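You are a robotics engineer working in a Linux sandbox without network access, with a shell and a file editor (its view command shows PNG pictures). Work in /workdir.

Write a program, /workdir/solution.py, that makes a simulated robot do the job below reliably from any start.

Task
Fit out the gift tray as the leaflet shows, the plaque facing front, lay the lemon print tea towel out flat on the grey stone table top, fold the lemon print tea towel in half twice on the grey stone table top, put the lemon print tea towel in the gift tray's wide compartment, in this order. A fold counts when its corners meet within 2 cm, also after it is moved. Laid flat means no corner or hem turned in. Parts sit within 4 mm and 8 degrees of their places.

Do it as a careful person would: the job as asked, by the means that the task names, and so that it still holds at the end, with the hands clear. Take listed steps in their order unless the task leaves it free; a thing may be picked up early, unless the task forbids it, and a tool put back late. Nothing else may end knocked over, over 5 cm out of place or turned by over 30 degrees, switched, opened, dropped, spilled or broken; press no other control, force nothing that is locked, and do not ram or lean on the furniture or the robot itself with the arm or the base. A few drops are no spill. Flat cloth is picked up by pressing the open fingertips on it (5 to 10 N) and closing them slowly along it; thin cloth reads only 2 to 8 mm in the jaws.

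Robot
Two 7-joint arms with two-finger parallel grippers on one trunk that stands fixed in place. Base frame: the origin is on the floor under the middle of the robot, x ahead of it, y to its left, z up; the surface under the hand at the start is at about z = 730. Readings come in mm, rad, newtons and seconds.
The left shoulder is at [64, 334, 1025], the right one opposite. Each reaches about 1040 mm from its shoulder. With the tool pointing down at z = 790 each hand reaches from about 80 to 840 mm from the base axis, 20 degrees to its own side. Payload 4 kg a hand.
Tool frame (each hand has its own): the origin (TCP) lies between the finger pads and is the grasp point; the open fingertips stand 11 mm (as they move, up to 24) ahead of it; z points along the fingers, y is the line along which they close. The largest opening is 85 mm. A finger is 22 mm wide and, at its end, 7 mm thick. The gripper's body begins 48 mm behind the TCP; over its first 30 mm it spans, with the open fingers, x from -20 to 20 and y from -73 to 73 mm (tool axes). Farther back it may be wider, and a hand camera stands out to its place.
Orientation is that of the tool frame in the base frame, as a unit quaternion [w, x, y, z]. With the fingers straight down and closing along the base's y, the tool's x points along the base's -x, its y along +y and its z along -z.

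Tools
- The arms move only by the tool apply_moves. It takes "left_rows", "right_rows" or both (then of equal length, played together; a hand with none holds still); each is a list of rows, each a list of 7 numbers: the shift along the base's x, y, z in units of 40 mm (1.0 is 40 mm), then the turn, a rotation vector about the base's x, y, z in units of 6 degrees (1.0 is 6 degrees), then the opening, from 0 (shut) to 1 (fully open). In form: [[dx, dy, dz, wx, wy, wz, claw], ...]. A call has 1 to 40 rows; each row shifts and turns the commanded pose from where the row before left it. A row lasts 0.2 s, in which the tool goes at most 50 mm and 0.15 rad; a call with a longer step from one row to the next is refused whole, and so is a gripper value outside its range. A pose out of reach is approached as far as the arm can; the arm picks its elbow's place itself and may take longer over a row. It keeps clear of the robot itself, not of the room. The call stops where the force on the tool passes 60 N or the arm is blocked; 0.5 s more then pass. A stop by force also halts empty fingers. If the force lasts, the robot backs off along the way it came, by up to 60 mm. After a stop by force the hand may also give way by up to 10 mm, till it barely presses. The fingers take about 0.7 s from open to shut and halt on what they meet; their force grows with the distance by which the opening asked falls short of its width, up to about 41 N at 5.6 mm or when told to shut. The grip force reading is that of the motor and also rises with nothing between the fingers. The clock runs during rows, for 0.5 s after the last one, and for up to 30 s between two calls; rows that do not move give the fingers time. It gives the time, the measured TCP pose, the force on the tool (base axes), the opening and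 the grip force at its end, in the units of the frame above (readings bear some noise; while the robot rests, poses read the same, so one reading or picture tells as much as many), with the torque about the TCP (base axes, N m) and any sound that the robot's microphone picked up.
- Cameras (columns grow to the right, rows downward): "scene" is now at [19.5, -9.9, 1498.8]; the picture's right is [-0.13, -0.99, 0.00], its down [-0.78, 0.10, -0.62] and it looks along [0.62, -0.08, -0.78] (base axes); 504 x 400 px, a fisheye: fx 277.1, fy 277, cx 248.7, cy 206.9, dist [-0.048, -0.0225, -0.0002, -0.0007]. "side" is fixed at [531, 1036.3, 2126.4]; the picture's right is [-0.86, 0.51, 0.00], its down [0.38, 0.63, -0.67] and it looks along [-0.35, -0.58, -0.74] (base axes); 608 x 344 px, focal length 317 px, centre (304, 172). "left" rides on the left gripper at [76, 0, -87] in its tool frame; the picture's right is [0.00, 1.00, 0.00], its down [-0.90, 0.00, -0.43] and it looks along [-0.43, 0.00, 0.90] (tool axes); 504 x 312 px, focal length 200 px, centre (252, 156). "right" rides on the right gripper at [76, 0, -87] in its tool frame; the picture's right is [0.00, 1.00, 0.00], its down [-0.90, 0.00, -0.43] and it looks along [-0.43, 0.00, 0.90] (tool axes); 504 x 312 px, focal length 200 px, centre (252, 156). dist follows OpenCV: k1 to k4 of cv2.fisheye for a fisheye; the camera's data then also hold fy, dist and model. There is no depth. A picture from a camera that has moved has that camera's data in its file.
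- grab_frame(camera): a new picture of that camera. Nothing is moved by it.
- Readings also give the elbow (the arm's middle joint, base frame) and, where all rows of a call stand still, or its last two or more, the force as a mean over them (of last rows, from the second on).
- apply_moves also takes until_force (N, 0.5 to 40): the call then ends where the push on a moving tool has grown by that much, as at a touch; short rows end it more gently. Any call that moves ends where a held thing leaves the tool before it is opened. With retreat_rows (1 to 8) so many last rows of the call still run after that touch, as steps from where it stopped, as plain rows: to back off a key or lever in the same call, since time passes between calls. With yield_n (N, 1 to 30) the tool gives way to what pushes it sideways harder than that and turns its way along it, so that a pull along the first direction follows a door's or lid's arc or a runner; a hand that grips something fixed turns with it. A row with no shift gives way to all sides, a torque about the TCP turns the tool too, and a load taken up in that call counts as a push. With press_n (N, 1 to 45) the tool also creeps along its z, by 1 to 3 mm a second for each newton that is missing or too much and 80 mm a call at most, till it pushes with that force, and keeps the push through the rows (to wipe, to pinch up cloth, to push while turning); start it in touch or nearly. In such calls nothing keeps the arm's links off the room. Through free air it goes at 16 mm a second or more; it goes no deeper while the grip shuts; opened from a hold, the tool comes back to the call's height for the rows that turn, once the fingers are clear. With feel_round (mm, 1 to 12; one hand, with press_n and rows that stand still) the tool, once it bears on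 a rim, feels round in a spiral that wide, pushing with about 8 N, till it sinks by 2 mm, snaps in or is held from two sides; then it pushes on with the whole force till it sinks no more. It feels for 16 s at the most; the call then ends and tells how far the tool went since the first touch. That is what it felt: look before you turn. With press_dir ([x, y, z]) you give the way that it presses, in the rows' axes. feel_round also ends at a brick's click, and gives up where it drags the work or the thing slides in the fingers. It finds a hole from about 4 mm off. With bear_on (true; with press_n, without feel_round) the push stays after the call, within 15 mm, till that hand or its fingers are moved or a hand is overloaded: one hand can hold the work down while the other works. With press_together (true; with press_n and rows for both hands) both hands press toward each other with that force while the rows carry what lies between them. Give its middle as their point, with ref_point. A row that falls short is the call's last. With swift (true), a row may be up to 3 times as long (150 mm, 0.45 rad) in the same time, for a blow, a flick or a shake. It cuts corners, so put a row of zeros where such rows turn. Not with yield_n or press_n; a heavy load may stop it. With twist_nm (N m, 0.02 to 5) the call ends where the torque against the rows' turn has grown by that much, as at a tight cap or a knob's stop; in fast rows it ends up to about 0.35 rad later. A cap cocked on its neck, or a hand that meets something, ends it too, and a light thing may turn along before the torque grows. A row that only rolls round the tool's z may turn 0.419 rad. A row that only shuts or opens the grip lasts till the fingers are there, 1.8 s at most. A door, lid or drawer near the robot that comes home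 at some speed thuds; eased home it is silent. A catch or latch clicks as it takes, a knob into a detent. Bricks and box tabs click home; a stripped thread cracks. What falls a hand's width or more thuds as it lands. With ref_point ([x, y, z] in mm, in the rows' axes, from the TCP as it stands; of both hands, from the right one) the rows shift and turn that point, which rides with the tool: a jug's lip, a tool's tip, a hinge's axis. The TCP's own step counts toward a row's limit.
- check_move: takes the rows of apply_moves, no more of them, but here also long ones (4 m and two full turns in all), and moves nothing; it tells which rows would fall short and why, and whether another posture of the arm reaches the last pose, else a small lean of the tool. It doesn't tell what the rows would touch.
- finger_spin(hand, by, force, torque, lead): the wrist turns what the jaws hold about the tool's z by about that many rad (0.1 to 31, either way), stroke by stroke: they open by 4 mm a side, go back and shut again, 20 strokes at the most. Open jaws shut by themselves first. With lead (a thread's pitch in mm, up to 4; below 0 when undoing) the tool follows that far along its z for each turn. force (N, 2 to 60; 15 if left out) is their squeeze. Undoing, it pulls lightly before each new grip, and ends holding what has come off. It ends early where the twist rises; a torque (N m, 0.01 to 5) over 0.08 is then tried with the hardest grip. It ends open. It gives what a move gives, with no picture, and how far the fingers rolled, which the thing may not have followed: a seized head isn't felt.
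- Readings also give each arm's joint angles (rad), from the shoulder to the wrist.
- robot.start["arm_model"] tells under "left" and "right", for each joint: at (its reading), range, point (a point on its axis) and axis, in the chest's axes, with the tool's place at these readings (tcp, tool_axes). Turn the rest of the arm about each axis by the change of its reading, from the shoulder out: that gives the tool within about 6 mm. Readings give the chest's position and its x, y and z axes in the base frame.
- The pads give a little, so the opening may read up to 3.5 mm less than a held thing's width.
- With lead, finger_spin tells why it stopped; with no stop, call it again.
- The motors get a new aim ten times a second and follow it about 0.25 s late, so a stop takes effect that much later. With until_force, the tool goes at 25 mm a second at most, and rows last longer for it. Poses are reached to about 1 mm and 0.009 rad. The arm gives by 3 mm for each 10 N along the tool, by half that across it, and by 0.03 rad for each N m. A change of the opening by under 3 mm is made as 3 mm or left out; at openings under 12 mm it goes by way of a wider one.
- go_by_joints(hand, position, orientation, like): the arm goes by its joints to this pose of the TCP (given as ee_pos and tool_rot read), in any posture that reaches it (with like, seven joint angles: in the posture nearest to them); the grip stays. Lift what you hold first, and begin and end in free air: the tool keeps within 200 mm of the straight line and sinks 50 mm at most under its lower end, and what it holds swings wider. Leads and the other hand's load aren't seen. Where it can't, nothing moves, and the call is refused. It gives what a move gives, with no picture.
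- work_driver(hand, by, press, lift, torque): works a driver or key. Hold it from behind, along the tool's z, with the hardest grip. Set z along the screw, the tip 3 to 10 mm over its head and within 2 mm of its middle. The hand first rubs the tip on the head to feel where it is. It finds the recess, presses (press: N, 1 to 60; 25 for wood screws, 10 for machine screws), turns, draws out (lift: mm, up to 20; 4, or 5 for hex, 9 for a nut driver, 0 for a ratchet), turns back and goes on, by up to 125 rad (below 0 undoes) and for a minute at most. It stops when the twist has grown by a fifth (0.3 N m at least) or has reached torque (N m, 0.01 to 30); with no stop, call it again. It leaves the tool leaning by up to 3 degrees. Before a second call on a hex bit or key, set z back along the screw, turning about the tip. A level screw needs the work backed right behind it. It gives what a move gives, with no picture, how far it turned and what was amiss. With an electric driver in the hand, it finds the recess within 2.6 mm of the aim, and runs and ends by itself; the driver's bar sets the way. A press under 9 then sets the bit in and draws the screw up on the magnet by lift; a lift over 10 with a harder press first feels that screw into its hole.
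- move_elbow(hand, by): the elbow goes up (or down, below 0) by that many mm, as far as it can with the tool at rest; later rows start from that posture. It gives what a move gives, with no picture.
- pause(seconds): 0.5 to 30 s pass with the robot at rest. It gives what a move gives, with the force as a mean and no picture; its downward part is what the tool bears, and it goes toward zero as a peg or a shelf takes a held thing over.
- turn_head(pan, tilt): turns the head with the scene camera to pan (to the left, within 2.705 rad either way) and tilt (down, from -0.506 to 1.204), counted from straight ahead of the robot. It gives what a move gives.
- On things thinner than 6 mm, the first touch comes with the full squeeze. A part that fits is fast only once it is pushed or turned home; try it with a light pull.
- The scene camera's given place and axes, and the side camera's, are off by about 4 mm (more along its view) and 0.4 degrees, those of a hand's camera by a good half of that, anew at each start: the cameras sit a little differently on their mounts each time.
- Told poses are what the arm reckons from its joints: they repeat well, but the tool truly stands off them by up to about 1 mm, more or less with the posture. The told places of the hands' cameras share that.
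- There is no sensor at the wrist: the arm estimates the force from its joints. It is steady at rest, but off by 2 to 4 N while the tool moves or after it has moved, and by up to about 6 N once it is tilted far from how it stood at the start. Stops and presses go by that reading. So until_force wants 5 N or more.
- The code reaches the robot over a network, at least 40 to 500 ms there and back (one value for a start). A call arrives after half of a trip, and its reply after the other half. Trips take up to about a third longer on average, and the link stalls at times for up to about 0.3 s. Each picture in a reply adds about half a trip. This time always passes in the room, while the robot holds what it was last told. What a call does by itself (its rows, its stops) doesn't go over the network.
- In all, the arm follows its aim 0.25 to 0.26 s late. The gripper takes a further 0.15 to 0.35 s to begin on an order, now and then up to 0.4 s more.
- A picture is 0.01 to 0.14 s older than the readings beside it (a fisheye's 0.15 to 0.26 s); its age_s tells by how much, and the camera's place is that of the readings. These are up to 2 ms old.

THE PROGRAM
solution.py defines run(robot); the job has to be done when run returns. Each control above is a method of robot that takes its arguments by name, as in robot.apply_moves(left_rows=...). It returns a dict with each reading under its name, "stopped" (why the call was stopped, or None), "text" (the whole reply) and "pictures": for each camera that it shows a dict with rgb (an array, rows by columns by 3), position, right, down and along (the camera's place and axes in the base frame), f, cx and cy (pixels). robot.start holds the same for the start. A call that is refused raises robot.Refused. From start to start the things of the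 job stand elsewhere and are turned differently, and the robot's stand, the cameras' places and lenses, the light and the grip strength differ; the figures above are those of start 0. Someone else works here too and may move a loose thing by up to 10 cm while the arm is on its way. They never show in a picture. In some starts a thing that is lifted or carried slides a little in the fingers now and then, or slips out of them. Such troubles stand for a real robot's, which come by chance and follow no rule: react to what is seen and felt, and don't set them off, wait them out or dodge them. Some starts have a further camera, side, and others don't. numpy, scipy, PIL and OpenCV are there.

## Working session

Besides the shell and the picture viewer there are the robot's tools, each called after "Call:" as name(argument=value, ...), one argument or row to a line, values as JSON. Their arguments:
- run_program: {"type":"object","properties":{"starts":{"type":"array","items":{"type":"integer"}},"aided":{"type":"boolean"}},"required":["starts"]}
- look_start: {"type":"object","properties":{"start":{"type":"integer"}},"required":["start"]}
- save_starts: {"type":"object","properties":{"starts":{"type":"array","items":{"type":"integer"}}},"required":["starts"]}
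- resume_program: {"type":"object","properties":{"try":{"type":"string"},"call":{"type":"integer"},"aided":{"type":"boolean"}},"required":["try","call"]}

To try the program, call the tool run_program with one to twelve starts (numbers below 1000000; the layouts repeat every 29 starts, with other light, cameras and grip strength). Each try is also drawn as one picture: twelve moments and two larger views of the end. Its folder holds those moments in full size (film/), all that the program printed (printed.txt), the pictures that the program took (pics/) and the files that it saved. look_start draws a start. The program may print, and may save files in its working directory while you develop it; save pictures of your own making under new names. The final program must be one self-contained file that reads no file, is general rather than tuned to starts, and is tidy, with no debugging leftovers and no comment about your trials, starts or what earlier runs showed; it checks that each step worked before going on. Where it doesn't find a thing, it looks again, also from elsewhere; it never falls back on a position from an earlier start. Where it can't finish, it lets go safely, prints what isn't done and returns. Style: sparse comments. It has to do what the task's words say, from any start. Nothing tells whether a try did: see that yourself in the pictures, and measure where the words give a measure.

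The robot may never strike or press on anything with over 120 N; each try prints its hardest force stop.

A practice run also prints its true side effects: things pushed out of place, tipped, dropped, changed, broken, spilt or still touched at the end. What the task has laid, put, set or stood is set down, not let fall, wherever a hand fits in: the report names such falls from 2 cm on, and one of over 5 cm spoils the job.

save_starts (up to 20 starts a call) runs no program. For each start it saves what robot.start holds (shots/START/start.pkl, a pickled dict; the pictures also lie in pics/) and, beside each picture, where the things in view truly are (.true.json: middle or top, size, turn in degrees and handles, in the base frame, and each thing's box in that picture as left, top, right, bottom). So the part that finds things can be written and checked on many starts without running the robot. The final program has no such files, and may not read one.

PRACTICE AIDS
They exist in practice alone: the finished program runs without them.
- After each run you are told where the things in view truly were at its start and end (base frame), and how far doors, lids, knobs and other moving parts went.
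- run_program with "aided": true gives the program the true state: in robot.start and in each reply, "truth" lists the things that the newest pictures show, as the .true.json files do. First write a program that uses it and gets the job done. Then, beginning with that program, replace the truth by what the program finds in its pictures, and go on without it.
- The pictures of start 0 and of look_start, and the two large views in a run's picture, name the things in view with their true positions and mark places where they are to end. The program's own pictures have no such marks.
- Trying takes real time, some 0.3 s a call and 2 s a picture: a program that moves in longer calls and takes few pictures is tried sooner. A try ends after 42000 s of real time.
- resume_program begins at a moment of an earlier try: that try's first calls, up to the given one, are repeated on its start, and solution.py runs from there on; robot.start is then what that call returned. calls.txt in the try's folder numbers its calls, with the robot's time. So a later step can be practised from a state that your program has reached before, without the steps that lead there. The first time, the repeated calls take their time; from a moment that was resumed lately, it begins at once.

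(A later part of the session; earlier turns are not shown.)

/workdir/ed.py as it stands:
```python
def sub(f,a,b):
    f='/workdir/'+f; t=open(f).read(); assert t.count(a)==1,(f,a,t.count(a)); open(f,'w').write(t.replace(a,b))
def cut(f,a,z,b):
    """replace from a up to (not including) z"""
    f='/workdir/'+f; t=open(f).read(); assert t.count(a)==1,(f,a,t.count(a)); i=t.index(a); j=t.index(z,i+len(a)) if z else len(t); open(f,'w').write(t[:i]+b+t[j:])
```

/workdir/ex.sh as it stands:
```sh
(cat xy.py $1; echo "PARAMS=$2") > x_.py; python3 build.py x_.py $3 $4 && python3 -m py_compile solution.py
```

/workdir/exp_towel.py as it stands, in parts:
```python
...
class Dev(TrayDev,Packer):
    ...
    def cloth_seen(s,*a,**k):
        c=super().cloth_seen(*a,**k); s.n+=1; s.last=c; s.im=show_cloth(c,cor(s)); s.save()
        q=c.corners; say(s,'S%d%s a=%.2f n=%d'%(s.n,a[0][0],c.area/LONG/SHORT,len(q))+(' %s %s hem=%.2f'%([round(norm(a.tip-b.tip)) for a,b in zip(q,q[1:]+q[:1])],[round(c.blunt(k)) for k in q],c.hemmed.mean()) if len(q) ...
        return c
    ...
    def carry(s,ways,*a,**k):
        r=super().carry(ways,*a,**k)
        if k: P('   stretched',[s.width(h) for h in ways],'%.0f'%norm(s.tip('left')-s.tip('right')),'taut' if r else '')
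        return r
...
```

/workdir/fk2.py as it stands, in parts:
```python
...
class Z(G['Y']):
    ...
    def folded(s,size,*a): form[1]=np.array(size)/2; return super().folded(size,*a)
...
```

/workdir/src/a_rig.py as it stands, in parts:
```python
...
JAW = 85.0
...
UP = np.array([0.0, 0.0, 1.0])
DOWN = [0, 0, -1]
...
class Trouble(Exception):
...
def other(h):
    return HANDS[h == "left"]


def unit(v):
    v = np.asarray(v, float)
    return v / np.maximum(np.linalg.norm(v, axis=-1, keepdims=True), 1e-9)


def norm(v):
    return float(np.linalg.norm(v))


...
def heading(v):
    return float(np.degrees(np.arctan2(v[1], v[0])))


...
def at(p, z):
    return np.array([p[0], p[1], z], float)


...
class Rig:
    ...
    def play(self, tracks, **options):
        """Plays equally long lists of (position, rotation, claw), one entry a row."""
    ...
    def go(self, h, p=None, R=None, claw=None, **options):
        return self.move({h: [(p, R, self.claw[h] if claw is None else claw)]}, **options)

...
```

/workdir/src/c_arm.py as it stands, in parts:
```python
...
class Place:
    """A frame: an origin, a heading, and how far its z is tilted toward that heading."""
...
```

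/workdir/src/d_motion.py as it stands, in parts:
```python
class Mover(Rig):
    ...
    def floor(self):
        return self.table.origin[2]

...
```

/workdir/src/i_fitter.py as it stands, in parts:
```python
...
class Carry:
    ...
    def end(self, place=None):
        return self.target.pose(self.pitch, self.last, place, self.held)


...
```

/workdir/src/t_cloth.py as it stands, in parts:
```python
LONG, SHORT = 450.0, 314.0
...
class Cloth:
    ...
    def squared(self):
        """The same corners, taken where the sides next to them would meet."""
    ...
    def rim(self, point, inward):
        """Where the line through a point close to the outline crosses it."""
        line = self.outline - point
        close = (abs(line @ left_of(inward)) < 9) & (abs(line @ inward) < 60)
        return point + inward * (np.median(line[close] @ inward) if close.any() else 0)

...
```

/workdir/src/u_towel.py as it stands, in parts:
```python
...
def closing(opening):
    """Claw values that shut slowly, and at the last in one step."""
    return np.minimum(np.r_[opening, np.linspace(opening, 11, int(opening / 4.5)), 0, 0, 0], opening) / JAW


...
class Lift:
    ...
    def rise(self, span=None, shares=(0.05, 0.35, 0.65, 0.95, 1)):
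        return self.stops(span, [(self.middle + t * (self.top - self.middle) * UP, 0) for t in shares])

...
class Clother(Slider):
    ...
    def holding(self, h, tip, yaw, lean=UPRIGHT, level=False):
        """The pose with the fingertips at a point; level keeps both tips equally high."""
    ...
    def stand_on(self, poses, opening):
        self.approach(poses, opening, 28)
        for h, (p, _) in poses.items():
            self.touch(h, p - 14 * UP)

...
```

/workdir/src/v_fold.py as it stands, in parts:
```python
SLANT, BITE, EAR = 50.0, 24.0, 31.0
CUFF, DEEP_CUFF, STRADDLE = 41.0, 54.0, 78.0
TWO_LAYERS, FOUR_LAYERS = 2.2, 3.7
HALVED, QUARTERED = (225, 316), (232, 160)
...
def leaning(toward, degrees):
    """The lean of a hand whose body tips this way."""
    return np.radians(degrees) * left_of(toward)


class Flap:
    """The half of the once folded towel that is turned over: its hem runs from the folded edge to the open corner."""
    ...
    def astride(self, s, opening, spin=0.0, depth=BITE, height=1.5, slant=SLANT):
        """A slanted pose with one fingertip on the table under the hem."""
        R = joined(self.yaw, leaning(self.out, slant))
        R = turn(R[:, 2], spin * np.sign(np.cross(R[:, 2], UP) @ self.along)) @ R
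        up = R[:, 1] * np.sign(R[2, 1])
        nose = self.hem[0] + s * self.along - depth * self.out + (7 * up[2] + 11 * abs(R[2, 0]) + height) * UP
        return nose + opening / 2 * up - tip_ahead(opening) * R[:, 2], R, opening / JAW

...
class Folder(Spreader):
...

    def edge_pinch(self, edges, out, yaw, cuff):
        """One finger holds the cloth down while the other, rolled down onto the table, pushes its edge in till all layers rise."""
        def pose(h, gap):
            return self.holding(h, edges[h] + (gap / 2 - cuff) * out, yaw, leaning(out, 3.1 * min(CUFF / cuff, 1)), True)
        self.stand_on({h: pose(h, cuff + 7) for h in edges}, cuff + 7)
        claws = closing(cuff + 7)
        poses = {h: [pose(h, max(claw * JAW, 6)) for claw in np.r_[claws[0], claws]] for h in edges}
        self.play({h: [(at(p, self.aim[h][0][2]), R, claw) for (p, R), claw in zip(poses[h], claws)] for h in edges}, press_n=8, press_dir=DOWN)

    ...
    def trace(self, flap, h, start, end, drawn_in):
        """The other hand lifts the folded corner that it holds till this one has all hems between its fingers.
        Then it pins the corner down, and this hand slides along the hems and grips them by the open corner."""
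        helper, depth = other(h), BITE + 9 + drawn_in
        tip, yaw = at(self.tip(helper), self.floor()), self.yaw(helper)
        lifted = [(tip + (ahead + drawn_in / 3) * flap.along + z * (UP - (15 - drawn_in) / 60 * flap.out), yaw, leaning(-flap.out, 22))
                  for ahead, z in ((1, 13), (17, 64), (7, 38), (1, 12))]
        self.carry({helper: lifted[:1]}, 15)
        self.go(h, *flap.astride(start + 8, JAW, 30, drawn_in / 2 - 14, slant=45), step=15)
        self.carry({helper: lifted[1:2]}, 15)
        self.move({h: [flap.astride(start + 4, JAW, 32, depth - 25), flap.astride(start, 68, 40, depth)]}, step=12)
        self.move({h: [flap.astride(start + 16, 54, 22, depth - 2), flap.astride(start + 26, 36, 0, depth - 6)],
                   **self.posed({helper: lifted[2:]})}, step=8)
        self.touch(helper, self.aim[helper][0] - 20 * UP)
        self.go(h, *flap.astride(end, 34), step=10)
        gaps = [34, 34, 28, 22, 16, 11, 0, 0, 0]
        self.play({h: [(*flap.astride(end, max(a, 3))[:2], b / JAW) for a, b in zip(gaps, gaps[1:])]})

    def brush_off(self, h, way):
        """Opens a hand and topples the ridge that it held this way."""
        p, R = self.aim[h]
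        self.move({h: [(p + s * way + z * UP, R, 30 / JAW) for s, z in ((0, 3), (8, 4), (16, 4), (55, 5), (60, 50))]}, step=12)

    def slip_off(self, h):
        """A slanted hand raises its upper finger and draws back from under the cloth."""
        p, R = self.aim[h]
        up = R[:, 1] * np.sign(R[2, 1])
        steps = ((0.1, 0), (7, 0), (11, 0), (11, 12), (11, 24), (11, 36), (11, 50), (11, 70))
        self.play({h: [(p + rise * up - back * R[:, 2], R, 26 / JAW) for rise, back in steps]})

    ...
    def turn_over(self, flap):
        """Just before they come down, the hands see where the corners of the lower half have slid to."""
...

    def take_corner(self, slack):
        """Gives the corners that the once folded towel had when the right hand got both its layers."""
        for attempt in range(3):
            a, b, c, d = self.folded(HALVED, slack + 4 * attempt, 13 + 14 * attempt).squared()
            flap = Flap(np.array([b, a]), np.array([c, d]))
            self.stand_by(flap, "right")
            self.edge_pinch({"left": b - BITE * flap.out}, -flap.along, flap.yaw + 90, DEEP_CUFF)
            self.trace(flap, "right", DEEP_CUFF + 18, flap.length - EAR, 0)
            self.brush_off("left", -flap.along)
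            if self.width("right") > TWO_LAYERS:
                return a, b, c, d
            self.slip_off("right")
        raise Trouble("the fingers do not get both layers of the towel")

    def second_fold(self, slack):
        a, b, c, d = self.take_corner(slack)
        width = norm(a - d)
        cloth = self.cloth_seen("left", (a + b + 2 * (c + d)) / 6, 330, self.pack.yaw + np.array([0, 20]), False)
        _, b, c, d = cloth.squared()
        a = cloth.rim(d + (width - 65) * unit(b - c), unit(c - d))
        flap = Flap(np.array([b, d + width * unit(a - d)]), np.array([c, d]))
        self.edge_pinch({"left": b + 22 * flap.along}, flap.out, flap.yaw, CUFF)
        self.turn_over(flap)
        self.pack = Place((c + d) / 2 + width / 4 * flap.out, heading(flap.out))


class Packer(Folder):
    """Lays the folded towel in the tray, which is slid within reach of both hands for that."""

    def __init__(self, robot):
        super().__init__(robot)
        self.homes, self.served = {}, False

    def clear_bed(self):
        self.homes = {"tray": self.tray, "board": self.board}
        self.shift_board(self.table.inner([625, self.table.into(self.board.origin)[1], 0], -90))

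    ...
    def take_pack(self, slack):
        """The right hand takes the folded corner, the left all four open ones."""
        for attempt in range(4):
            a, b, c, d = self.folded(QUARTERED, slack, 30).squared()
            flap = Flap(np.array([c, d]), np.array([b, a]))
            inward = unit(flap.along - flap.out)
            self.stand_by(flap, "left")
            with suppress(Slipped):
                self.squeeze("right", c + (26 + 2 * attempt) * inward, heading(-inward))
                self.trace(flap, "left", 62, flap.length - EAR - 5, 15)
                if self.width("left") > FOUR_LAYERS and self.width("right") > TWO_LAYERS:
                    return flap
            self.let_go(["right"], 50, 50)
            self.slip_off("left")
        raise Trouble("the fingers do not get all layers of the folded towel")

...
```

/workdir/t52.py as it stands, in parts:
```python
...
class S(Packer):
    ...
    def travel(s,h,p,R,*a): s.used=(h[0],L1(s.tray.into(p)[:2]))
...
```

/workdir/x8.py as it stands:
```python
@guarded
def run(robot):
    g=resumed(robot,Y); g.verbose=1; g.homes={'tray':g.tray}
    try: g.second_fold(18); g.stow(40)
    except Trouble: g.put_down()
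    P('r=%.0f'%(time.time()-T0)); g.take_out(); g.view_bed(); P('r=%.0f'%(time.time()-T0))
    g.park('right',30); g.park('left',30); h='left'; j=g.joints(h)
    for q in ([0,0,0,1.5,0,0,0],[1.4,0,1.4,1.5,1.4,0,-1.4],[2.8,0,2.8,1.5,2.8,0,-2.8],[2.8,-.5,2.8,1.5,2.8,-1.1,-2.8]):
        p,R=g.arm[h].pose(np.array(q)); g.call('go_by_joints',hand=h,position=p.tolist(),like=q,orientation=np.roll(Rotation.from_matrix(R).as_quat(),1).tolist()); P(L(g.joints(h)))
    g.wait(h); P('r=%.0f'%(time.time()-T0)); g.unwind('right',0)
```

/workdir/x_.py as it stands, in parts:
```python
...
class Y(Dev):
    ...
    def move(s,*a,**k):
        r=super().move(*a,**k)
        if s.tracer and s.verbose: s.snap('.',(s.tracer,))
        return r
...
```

View /workdir/v/b.png

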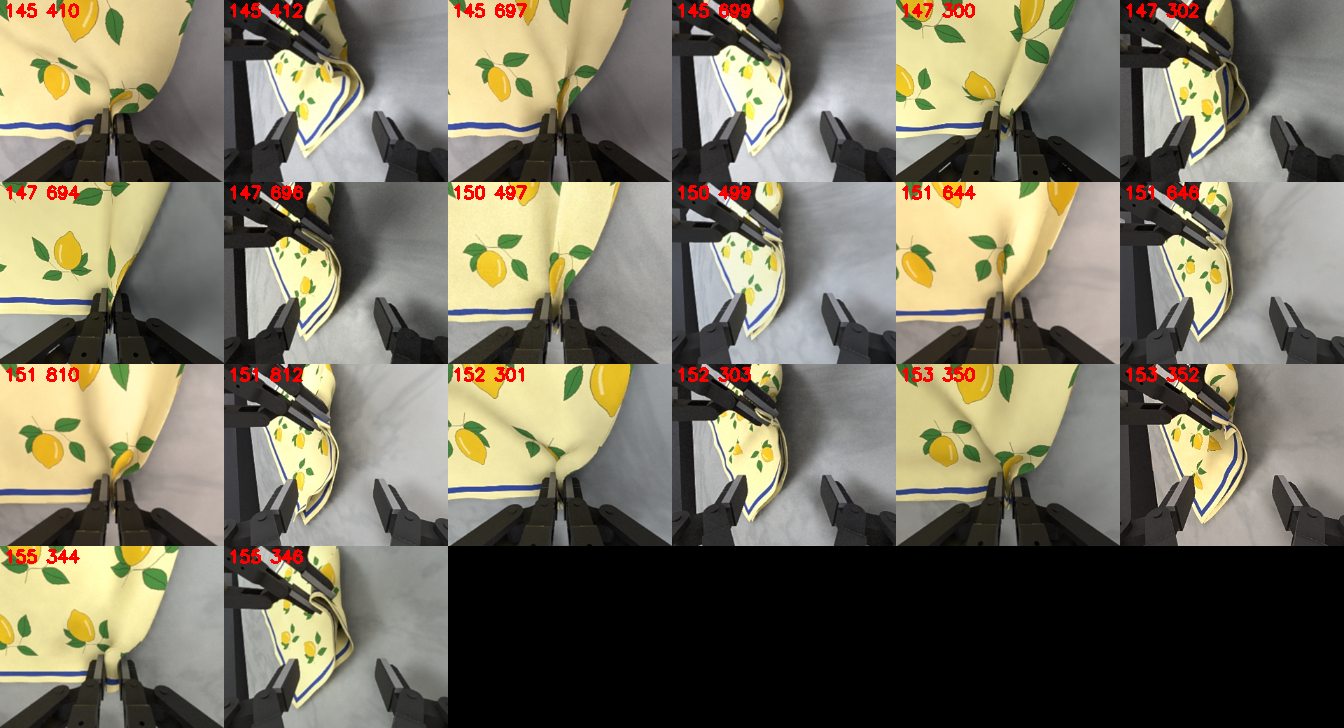

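```bash
cd /workdir && python3 - <<'E'
from ed import *
f='src/v_fold.py'
cut(f,'    def edge_pinch(','        self.move({h: [flap.astride(start + 16','''    def edge_pinch(self, h, edge, out, yaw, cuff):
        """One finger holds the cloth down while the other, rolled down onto the table, pushes its edge in till all layers rise."""
        def pose(gap):
            return self.holding(h, edge + (gap / 2 - cuff) * out, yaw, leaning(out, 3.1 * min(CUFF / cuff, 1)), True)
        self.stand_on({h: pose(cuff + 7)}, cuff + 7)
        claws = closing(cuff + 7)
        poses = [pose(max(claw * JAW, 6)) for claw in np.r_[claws[0], claws]]
        self.play({h: [(at(p, self.aim[h][0][2]), R, claw) for (p, R), claw in zip(poses, claws)]}, press_n=8, press_dir=DOWN)

    def stand_by(self, flap, h):
        self.travel(h, *flap.astride(75, 68, 40, -40, 30)[:2], self.floor() + 130, 68)

    def trace(self, flap, h, start, end, drawn_in):
        """The other hand lifts the folded corner that it holds till this one has all hems between its fingers; a thick pack
        is first covered by the upper finger. Then the corner is pinned down, and this hand slides along the hems and grips their end."""
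        helper, depth = other(h), BITE + 9 + drawn_in
        tip, yaw = at(self.tip(helper), self.floor()), self.yaw(helper)
        lifted = [(tip + (ahead + drawn_in / 3) * flap.along + z * (UP - (15 - drawn_in) / 60 * flap.out), yaw, leaning(-flap.out, lean))
                  for ahead, z, lean in ((1, 25, 5), (17, 64, 22), (7, 38, 22), (1, 12, 21))]
        if drawn_in:
            self.carry({helper: lifted[3:]}, 15)
            self.go(h, *flap.astride(start + 8, JAW, 30, -7, slant=45), step=15)
        self.carry({helper: lifted[bool(drawn_in):2]}, 15)
        entry = flap.astride(start + 4, JAW, 32, depth - 25) if drawn_in else flap.astride(start, 68, 40, -30)
        self.move({h: [entry, flap.astride(start, 68, 40, depth)]}, step=12)
''')
cut(f,'    def take_corner(','\n\nclass Packer','''    def take_corner(self, slack):
        """Gives the flap as it lies once the right hand has both its layers close to their corner."""
        for attempt in range(4):
            a, b, c, d = self.folded(HALVED, slack + 4 * attempt, 28 if attempt else 13).squared()
            flap, width = Flap([b, a], [c, d]), norm(a - d)
            self.stand_by(flap, "right")
            self.edge_pinch("left", b - BITE * flap.out, -flap.along, flap.yaw + 90, DEEP_CUFF)
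            if self.width("left") < WAD + 2 * attempt:
                self.trace(flap, "right", DEEP_CUFF + 18, flap.length - EAR, 0)
            self.brush_off("left", -flap.along)
            if TWO_LAYERS < self.width("right") < WAD:
                cloth = self.cloth_seen("left", (a + b + 2 * (c + d)) / 6, 330, self.pack.yaw + np.array([0, 20]), False)
                _, b, c, d = cloth.squared()
                a = cloth.rim(d + (width - 65) * unit(b - c), unit(c - d))
                flap = Flap([b, d + width * unit(a - d)], [c, d])
                if (flap.hem[1] - self.tip("right")) @ flap.along < EAR + 2:
                    return flap
            if self.width("right") < 20:
                self.slip_off("right")
        raise Trouble("the fingers do not get both layers of the towel")

    def second_fold(self, slack):
        flap = self.take_corner(slack)
        self.edge_pinch("left", flap.hem[0] + 22 * flap.along, flap.out, flap.yaw, CUFF)
        self.turn_over(flap)
        self.pack = Place(sum(flap.goal) / 2 + SHORT / 4 * flap.out, heading(flap.out))
''')
sub(f,'TWO_LAYERS, FOUR_LAYERS = 2.2, 3.7','TWO_LAYERS, FOUR_LAYERS, WAD = 2.2, 3.7, 9.5')
sub(f,'Flap(np.array([c, d]), np.array([b, a]))','Flap([c, d], [b, a])')
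E
./ex.sh x8.py "{}" 070_start152 295; python3 fk2.py 2>&1 | cut -c1-70 | grep -v '^S[0-9]' | uniq | tail -12; cat exp_tray.py; grep -h "  pinch" runs/070_start15[23]/out.txt | head -12 | tr '\n' ' '
```

```text
UNWIND left 0 210 [0.9, 0.4, 0.1, 1.4, -0.0, 1.3, 2.3] [0.9, 0.4, 0.1,

Traceback (most recent call last):
  File "/workdir/fk2.py", line 23, in <module>
    g.pack_towel(); g.take_out(); g.loosen(g.view_bed()); g.unwind('le
                                                                      
  File "/workdir/solution.py", line 2403, in tidy
    self.shift_board(self.homes["board"])
    ~~~~~~~~~~~~~~~~^^^^^^^^^^^^^^^^^^^^^
  File "/workdir/solution.py", line 1539, in shift_board
    raise Trouble("the board does not slide to its place")
<run_path>.Trouble: the board does not slide to its place
def tdiff(g,part,pl):
    o=thing(g,NAMES[part.name])
    if pl is None or o is None: return None
    d=pl.into(o['centre']) if not part.round else np.array(o['centre'])-pl.origin
    return '%s%s'%(L(d),' tilt%d/%.0f'%(o['tilt'],pl.tilt) if o['tilt']>2 or pl.tilt>2 else '')
def tag(*t): LOG[-1][2]['tag']=tuple((x.origin,x.R) if isinstance(x,Place) else x for x in t)
class TrayDev:
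    def take_stock(s,pic,parts):
        LOG[-1][2]['mount']=s.mount; super().take_stock(pic,parts); bad=[p.name for p in parts if p not in s.places or thing(s,NAMES[p.name]) and norm(s.places[p].origin-thing(s,NAMES[p.name])['centre'])>5]
        if bad: P('stock',bad)
    def plan(s,part):
        c,f=super().plan(part); P(part.name,c.hand[0],'cost %.1f'%c.cost,PITCHES[c.pitch],'w%.0f'%c.across,'seat' if f else 'bench%.0f'%c.target.place.tilt,'c%d'%len(LOG)); return c,f
    def confirmed(s,pic,part,place,*a):
        tag('near',part.name,place); r=super().confirmed(pic,part,place,*a)
        if r is None: f,sc=s.fitted([pic],part,place); P('    unconfirmed %.2f'%sc,L(f.origin-place.origin),'true',tdiff(s,part,place))
        return r
    def sighted(s,c,o):
        r=super().sighted(c,o); P('    see',tdiff(s,c.part,r)); return r
    def insert(s,c):
        n=len(LOG); r=super().insert(c); P('    down',r,L(s.pos('right')[2]-c.end()[0][2]),[k for e in LOG[n:] for k in('press_n','feel_round') if k in e[1]]); return r
    def is_seated(s,part):
        r=super().is_seated(part); tag('after',part.name); o=thing(s,NAMES[part.name])
        P('    seated',r,*((L(plc(thing(s,'wooden gift')).into(o['centre'])-part.seat),o['tilt']) if o else ())); return r
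    def peer(s,part,place,eye):
        r=super().peer(part,place,eye); tag('peer',part.name,place,eye); P('    peer %.2f'%r[1],tdiff(s,part,r[0])); return r
    def advance(s,part):
        try: return super().advance(part)
        except Trouble as e: P('    TROUBLE',str(e)[4:],'c%d'%len(LOG),L(s.table.into(s.pos('right')),0),s.width('right')); raise
   pinch right 0.0/19 left 10.4/23    pinch right 0.0/0    pinch right 4.3/7    pinch right 4.0/6 left 6.5/8    pinch right 2.9/7 left 3.2/3    pinch right 3.2/5 left 3.2/4    pinch right 2.3/16 left 7.2/6    pinch right 2.9/11 left 4.9/34    pinch right 2.9/9 left 2.3/6    pinch right 2.9/14 left 2.9/10    pinch right 2.9/15 left 2.9/35    pinch right 3.2/8 left 2.9/13 
```

```bash
cd /workdir && ls && wc -l src/*.py && cat src/z_run.py && cat xy.py && cat build.py && cat ex.sh
```

```text
__pycache__
base0.py
build.py
cl.py
cloths.py
cm.py
cp.py
cz.py
dev.py
e1.py
ed.py
ex.sh
exp_head.py
exp_towel.py
exp_tray.py
fake.py
fk2.py
hv.py
iktest.py
jt.py
keep
last.py
leaflets.pkl
lg.py
lg2.py
lib.py
lt.py
mont.py
old
out.txt
pics
pv.py
rf.sh
rm.sh
ro.sh
rs.sh
runs
sa.py
sb.py
shots
show.py
sim
sn.py
solution.py
src
src_070
src_bak014
src_bak021
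src_bak034
src_bak042
src_bak049
src_bak068
start0
summ.py
summ.txt
sv.py
sz.py
t1.py
t10.py
t11.py
t12.py
t13.py
t14.py
t15.py
t16.py
t17.py
t18.py
t19.py
t2.py
t20.py
t21.py
t22.py
t23.py
t24.py
t25.py
t26.py
t27.py
t28.py
t29.py
t3.py
t30.py
t31.py
t32.py
t33.py
t34.py
t35.py
t36.py
t37.py
t38.py
t39.py
t4.py
t40.py
t41.py
t42.py
t43.py
t44.py
t45.py
t46.py
t47.py
t48.py
t49.py
t5.py
t50.py
t51.py
t52.py
t53.py
t6.py
t7.py
t8.py
t9.py
tc.py
tr.sh
truth.py
tv.py
tw.sh
v
x1.py
x10.py
x11.py
x12.py
x13.py
x14.py
x15.py
x16.py
x17.py
x18.py
x19.py
x2.py
x20.py
x21.py
x22.py
x23.py
x24.py
x25.py
x3.py
x4.py
x5.py
x6.py
x6h.py
x7.py
x7b.py
x8.py
x9.py
x_.py
xc.py
xk.py
xx.py
xy.py
   162 src/a_rig.py
    35 src/b_cam.py
   167 src/c_arm.py
   152 src/d_motion.py
   139 src/e_see.py
    94 src/f_fit.py
   219 src/g_scene.py
   236 src/h_parts.py
   254 src/i_fitter.py
    91 src/s_slide.py
   207 src/t_cloth.py
   353 src/u_towel.py
   296 src/v_fold.py
    15 src/z_run.py
  2420 total


def run(robot):
    job = Packer(robot)
    steps = [("fit out the tray", job.fit_out), ("make room on the table", job.clear_bed), ("lay out and fold the towel", job.fold),
             ("put the towel in the tray", job.stow), ("slide the tray and the board back", job.tidy)]
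    try:
        while steps:
            steps[0][1]()
            del steps[0]
    except (Trouble, robot.Refused) as trouble:
        print(f"Not done: {'; '.join(name for name, _ in steps)} ({trouble}).")
        for step in (job.put_down, job.tidy) if job.homes else (job.clear_hands,) if job.table else ():
            with suppress(Trouble, robot.Refused):
                step()
I=lambda v:str(np.round(np.nan_to_num(v,posinf=99)).astype(int).tolist()).replace(' ','')
def sides(c): q=c.squared(); return I([norm(q[i]-q[(i+1)%4]) for i in range(4)])
class Late(Exception): pass
class Y(Dev):
    limit=6000; verbose=0; stage=''
    def snap(s,m,cams=(),fr=None):
        for h in cams: s.frame(h)
        fr=fr or s.pack
        P('  ',m,'c=%d'%len(LOG),gaps(s)[-1] if s.stage=='stow' else '',I(fr.into(cor(s))),I([fr.into(s.pos(h)+TIP*s.rot(h)[:,2]) for h in HANDS]),*[s.width(h) for h in HANDS])
    def unwind(s,h,limit=1.6):
        j=s.joints(h); n=len(LOG); super().unwind(h,limit)
        if len(LOG)>n: P('UNWIND',h,limit,n,L(j),L(s.joints(h)))
    def next_lay(s,c):
        if time.time()-T0>s.limit: raise Late
        return super().next_lay(c)
    def pinch_both(s,lift,o,shear=0):
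        if shear: P('   shear %.0f'%shear)
        super().pinch_both(lift,o,shear)
    def named(s,name,f,*a):
        s.stage=name
        try: return f(*a)
        except Trouble as e: P('X',name,str(e)[:130]); raise
        finally: s.stage=''
    def first_fold(s,*a): return s.named('f1',super().first_fold,*a)
    def second_fold(s,*a): return s.named('f2',super().second_fold,*a)
    def stow(s,*a): return s.named('stow',super().stow,*a)
    def take_out(s): P('TAKE OUT'); return s.named('out',super().take_out)
    def trace(s,flap,h,*a):
        s.tracer=h; super().trace(flap,h,*a); s.tracer=None; s.snap('traced',(h,))
    tracer=None
    def move(s,*a,**k):
        r=super().move(*a,**k)
        if s.tracer and s.verbose: s.snap('.',(s.tracer,))
        return r
    def unroll(s,h,*a):
        s.snap('unroll',HANDS if s.verbose else (h,)); super().unroll(h,*a)
    def folded(s,size,*a):
        try: return super().folded(size,*a)
        finally:
            c=s.last; two=size==QUARTERED
            P('FOLD%d'%(1+two),sides(c),'%.2f'%(c.area/c.box()[1].prod()),*[I(c.recess(k)) for k in (0,3)[two:]],'gap',gaps(s)[-1] if two else I(gaps(s)[:2]),'c=%d'%len(LOG))
    def view_tray(s):
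        c,off=super().view_tray(); k=np.linalg.norm(c.quad()-s.tray.out([-141,-128,0]),axis=1).argmin()
        P('TRAY %.2f'%(off[c.mask]<(103,136)).all(1).mean(),sides(c),I(c.recess(k)),'gap',gaps(s)[-1],I(s.tray.into(cor(s))),round(tw(s)['top_z']-730),'c=%d'%len(LOG)); return c,off
"""build.py EXP [RUN CALL]: solution.py from src + dev wrappers; embeds the state of RUN at CALL for a resume"""
import sys,glob,pickle,base64
txt=''.join(open(f).read() for f in sorted(glob.glob('src/[a-y]_*.py')))
state=None
if len(sys.argv)>2:
    from t8 import *
    run,call=sys.argv[2],int(sys.argv[3]); s=int(run.split('start')[1].split('_')[0]); Lg=pickle.load(open(f'runs/{run}/log.pkl','rb'))[:call]
    state=next((e[2]['state'] for e in Lg[::-1] if 'state' in e[2]),None)
    if state is None:
        g=world(s%29); f=lambda p:(p.origin.tolist(),p.yaw); _,F=replay(run,Seer); o=[o for o in F if o[0]=='right'][-4]; prep(g,o)
        state=dict(table=f(g.table),tray=f(g.tray),board=f(g.board),leaflet=f(plc(LF[s%29])),mount=[0]*6,grey={'right':g.grey['right'].tolist()})
    st=start(s%29); state['start']={k:st[k] for k in ('arm_model','chest position','left_joint angles','right_joint angles')}; state['s']=s
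txt+='\nSTATE=%r\n'%(state,)
open('solution.py','w').write(txt+''.join(open(f).read() for f in ('exp_head.py','exp_tray.py','exp_towel.py',sys.argv[1])))
(cat xy.py $1; echo "PARAMS=$2") > x_.py; python3 build.py x_.py $3 $4 && python3 -m py_compile solution.py
```

```bash
cd /workdir && cat src/i_fitter.py
```

```text
PITCHES = np.arange(-80, 81, 10)
AHEAD, PLAY, SAG = 10.0, 9.0, 34.0
CARRY_HEIGHT = 150.0


def from_front(place):
    """The target, distance, yaws and pitch of a look at a standing plate's face."""
    return place.origin, 190, place.yaw + 180 + np.array([0, 20, -20, 40, -40]), 52


class Holds:
    """What each way for a hand to hold a part in one place costs, by pitch and by the side of the camera."""

    def __init__(self, mover, part, place, h=FITS):
        self.part, self.place, self.hand = part, place, h
        self.sides = np.arange(0, 360, 15 if part.round else 90)
        self.costs = np.full((len(PITCHES), len(self.sides)), np.inf)
        low = [name for name in mover.solids if name not in ("room", "leaflet")]
        for i, j in np.ndindex(self.costs.shape):
            p, R = self.pose(i, j)
            opening = part.across(self.sides[j]) + PLAY
            if opening < JAW and R[2, 2] < -0.55 and mover.arm[h].strain(p, R) < 1:
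                points, radii = mover.arm[h].balls(p, R, opening)
                if (points[:, 2] - radii).min() > mover.floor() + 1:
                    self.costs[i, j] = mover.cost(h, p, R, opening, (part.name,), (0, 80), 5) + (PITCHES[i] / 70) ** 2
            if np.isfinite(self.costs[i, j]):
                self.costs[i, j] += 3 * max(0, 1 - mover.clearance(h, p, R, opening, low) / 18) ** 2 + 8 * R[2, 1] ** 2

    def pose(self, i, j, place=None, held=None):
        """A plate that lies flat is taken by its edges with the lowest corners of the fingers."""
        place = place or self.place
        R = place.R @ tool(self.sides[j], PITCHES[i])
        if held is None:
            held = [-10 * np.tanh(9 * R[2, 0]), 0, 20] - 4 * R[2] if self.part.lies_flat(place) else AHEAD * UP
        return place.out(self.part.grip) - R @ held, R


class Carry:
    """The best way to take a part from one place to another: a pitch, and a side at either end."""

    def __init__(self, source, target, extra=0.0):
        self.source, self.target, self.part, self.hand = source, target, source.part, source.hand
        costs = source.costs[:, :, None] + target.costs[:, None, :]
        if not self.part.round:
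            period = 180 if self.part is DIVIDER else 360
            costs += np.where((source.sides[:, None] - target.sides) % period, np.inf, 4 * (source.sides % 180 == 0))
        self.cost = costs.min() + extra
        self.pitch, self.first, self.last = np.unravel_index(costs.argmin(), costs.shape)
        self.across = self.part.across(source.sides[self.first])
        self.held = AHEAD * UP

    def start(self, place=None):
        return self.source.pose(self.pitch, self.first, place)

    def end(self, place=None):
        return self.target.pose(self.pitch, self.last, place, self.held)


class Fitter(Finder):
    """Brings the parts to their seats."""

    def settle(self, h, p, R):
        """Takes out what the arm falls short of a pose."""
        self.go(h, p, R)
        for _ in range(2):
            if not self.there(h, p, R, 0.7, 0.3):
                self.go(h, self.aim[h][0] + 0.9 * (p - self.pos(h)), R @ self.rot(h).T @ self.aim[h][1])

    def bench(self, part, h):
        """A free spot, in the tray or on the board, at which a part is set down to be taken anew."""
        others = [each.name for each in PARTS if each is not part]
        if h == FITS:
            spots = [self.tray.out([-44, y, TRAY_FLOOR]) for y in (0, -55, 55)]
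        else:
            spots = [self.board.out([56, y, BOARD_TOP]) for y in (0, -45, 45)]
        return max(spots, key=lambda spot: min(self.room(spot + 20 * UP, others), 60))

    def detours(self, source, seat):
        """Carries to the bench. A lying part may first have to be laid another way round."""
        part, h = source.part, source.hand
        spot = self.bench(part, h)
        for yaw in [0] if part.round else self.tray.yaw + np.array([-37, 37]) if part is DIVIDER else range(0, 360, 20):
            place = part.resting(spot, yaw)
            with suppress(Trouble):
                if part is PLAQUE:
                    self.view_pose(FITS, *from_front(place))
                yield Carry(source, Holds(self, part, place, h), Carry(Holds(self, part, place), seat).cost + 2 + 2 * (h != FITS))
        for swing in (0, 50, -50, 90, -90) if source.costs[abs(PITCHES) < 55].min() > 4 else ():
            place = part.resting(spot, self.arm[FITS].azimuth(spot) + 180 * part.round + swing, True)
            yield Carry(source, Holds(self, part, place, h), Holds(self, part, place).costs[abs(PITCHES) < 55].min() + 7)

    def plan(self, part):
        place, seat = self.places[part], Holds(self, part, self.seat(part))
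        source = Holds(self, part, place)
        carries = [Carry(source, seat, 0 if place.tilt < 3 else np.inf)]
        if carries[0].cost > 2:
            carries += self.detours(source, seat)
            if part is not DIVIDER and self.table.into(place.origin)[1] > 100:
                carries += self.detours(Holds(self, part, place, other(FITS)), seat)
        best = min(carries, key=lambda carry: carry.cost)
        if best.cost == np.inf:
            raise Trouble(f"the {part.name} cannot be reached")
        return best, best.target is seat

    def sighted(self, carry, opening):
        """Looks at the part from close by, just before it is taken."""
        h, part, place = carry.hand, carry.part, carry.source.place
        p, R = carry.start()
        if part is DIVIDER:
            yaw = self.arm[h].azimuth(place.origin)
            pic = self.look(h, place.origin, 230, yaw + wrap(2 * (place.yaw - yaw)) / 2 + np.array([0, 180, 20, -20, 40, -40]), 10)
        elif part is PLAQUE and place.tilt < 45:
            pic = self.look(h, *from_front(place))
        elif unit(place.origin - p - R @ (CAMERA_AT - 40 * UP))[2] > -0.35 or part is PLAQUE:
            pic = self.look(h, place.origin, 190)
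        else:
            self.travel(h, p - 40 * R[:, 2], R, self.floor() + CARRY_HEIGHT, opening)
            pic = self.frame(h)
        found = self.confirmed(pic, part, place, 20 if part is DIVIDER else 9)
        if found and part.round and place.tilt == 0:
            found = self.confirmed(pic, part, self.rest(part, found.origin, found.yaw))
        if found is None:
            raise Trouble(f"the {part.name} is not where it was")
        return self.centred(pic, found) if part is DIVIDER else found

    def pick(self, carry):
        h, part, across = carry.hand, carry.part, carry.across
        opening = across + max([PLAY] + [w for w in (14, 22) if self.clearance(h, *carry.start(), across + w, (part.name,)) > 3])
        place = self.sighted(carry, opening)
        p, R = carry.start(place)
        way = -UP if part.lies_flat(place) else R[:, 2]
        if not self.there(h, p - 40 * way, R, 15, 20) or not part.round:
            self.travel(h, p - 50 * way, R, self.floor() + CARRY_HEIGHT, opening)
        self.settle(h, p - 34 * way, R)
        if part.lies_flat(place):
            self.touch(h, self.aim[h][0] + 44 * way)
            self.go(h, self.pos(h) + 2.5 * UP)
        elif self.touch(h, self.aim[h][0] + 34 * way, 12):
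            raise Trouble(f"the fingers meet something at the {part.name}")
        self.grip(h, max(across - 9, 0))
        if not max(across - 8, 0.8) < self.width(h) < across + 4:
            raise Trouble(f"the {part.name} is not in the fingers")
        p, R = self.pose(h)
        self.load[h] = (place.out(part.corners) - p) @ R
        carry.held = (place.out(part.grip) - p) @ R * [1, 0, 1]
        del self.solids[part.name]
        self.go(h, self.aim[h][0] + 24 * UP, step=12)

    def hover(self, h, p, R):
        width = self.width(h)
        self.travel(h, p, R, self.floor() + CARRY_HEIGHT)
        if self.width(h) < width - 2.5:
            raise Slipped("the part is no longer in the fingers")

    def release(self, h):
        self.aim[h] = self.aim[h] if self.there(h, *self.aim[h], 3) else self.pose(h)
        self.load.pop(h, None)
        with suppress(Slipped):
            self.grip(h, min(self.width(h) + PLAY + 1, JAW))
        p, R = self.aim[h]
        with suppress(Slipped):
            self.move({h: [(p - 34 * R[:, 2], R), (p - 34 * R[:, 2] + 30 * UP, R)]}, step=18)

    def set_down(self, carry, place):
        p, R = carry.end(place)
        self.hover(carry.hand, p + SAG * UP, R)
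        self.touch(carry.hand, p - 6 * UP)
        self.release(carry.hand)
        self.note(carry.part, place)

    def insert(self, carry):
        """Lowers the part into its seat, a plate with a slight stir that lets both its ends in; tells whether it went down."""
        part = carry.part
        for looked_again in (False, True):
            p, R = carry.end(self.seat(part))
            self.hover(FITS, p + (part.depth + 45) * UP, R)
            if self.follow_tray(self.frame(FITS)) or looked_again:
                break
            self.find_tray()
        p, R = carry.end(self.seat(part))
        self.settle(FITS, p + (part.depth + SAG) * UP, R)
        (mouth, R), claw = self.aim[FITS], self.claw[FITS]
        mouth = mouth - SAG * UP
        stir = [] if part.round else [mouth + 1.6 * direction(50 * k) + (1 - k / 2) * UP for k in range(15)] + [mouth - 7 * UP]
        self.move({FITS: [(q, R) for q in stir + [mouth - (part.depth + 9) * UP]]}, until_force=7)
        if self.pos(FITS)[2] > p[2] + 3:
            feel = {"feel_round": 3} if self.pos(FITS)[2] > p[2] + 7 else {}
            self.play({FITS: [(*self.aim[FITS], claw)] * 5}, press_n=14, press_dir=DOWN, **feel)
        return self.pos(FITS)[2] < p[2] + 3.5 + part.depth / 4

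    def is_near_seat(self, part, mm, degrees):
        place = self.places[part]
        return norm(place.origin - self.seat(part).origin) < mm and min(place.tilt, 180 - place.tilt * (part is DIVIDER)) < degrees

    def is_seated(self, part):
        yaws = self.tray.yaw + np.array([0, 20, -20, 180, 160, 200, 40, -40, 140, 220, 90, -90])
        pic = self.look(FITS, self.tray.out([80, -15 * (part is PLAQUE), INSERT_TOP]), 250, yaws, 36)
        if not self.follow_tray(pic):
            pic = self.find_tray()
        return self.confirmed(pic, part, self.seat(part), 12 if part is DIVIDER else 5) is not None

    def advance(self, part):
        """Takes a part to its seat, or to where it can be taken better; tells whether it is seated."""
        carry, final = self.plan(part)
        if carry.hand != FITS:
            self.park(FITS)
        self.pick(carry)
        if not final:
            self.set_down(carry, carry.target.place)
        elif any(self.insert(carry) for attempt in range(2)) or part is not DIVIDER:
            self.release(FITS)
            self.note(part, self.seat(part))
            if not self.is_seated(part):
                raise Trouble(f"the {part.name} does not sit right")
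            return True
        else:
            self.set_down(carry, part.resting(self.bench(part, FITS), self.tray.yaw + 37))
        return False

    def clear_hands(self):
        for h in HANDS:
            if h in self.load or self.pos(h)[2] < self.floor() + 90:
                self.release(h)
        if self.arm["left"].azimuth(self.pos("left")) < 50:
            self.park("left", 55)

    def fit(self, part):
        last = None if part in self.places else self.board.origin
        for attempt in range(10):
            try:
                if last is not None:
                    self.locate(part, last)
                    if self.is_near_seat(part, 6, 20) and (self.is_seated(part) or self.is_near_seat(part, 4, 8)):
                        return
                if self.advance(part):
                    return
                last = None
            except Lost:
                raise
            except Trouble:
                held = [self.pos(h) for h in self.load]
                last = held[0] if held else self.places.get(part, self.board).origin
            self.clear_hands()
        raise Trouble(f"the {part.name} is not in its place")

    def fit_out(self):
        pic = self.survey()
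        self.note(DIVIDER, self.board.inner([60, 0, BOARD_TOP + 23]))
        self.note(PLAQUE, self.board.inner([-27.6, 121.5, BOARD_TOP + 30], -90))
        for k, part in enumerate(PARTS):
            self.take_stock(self.find_board() if k else pic, PARTS[k:])
            self.fit(part)
```

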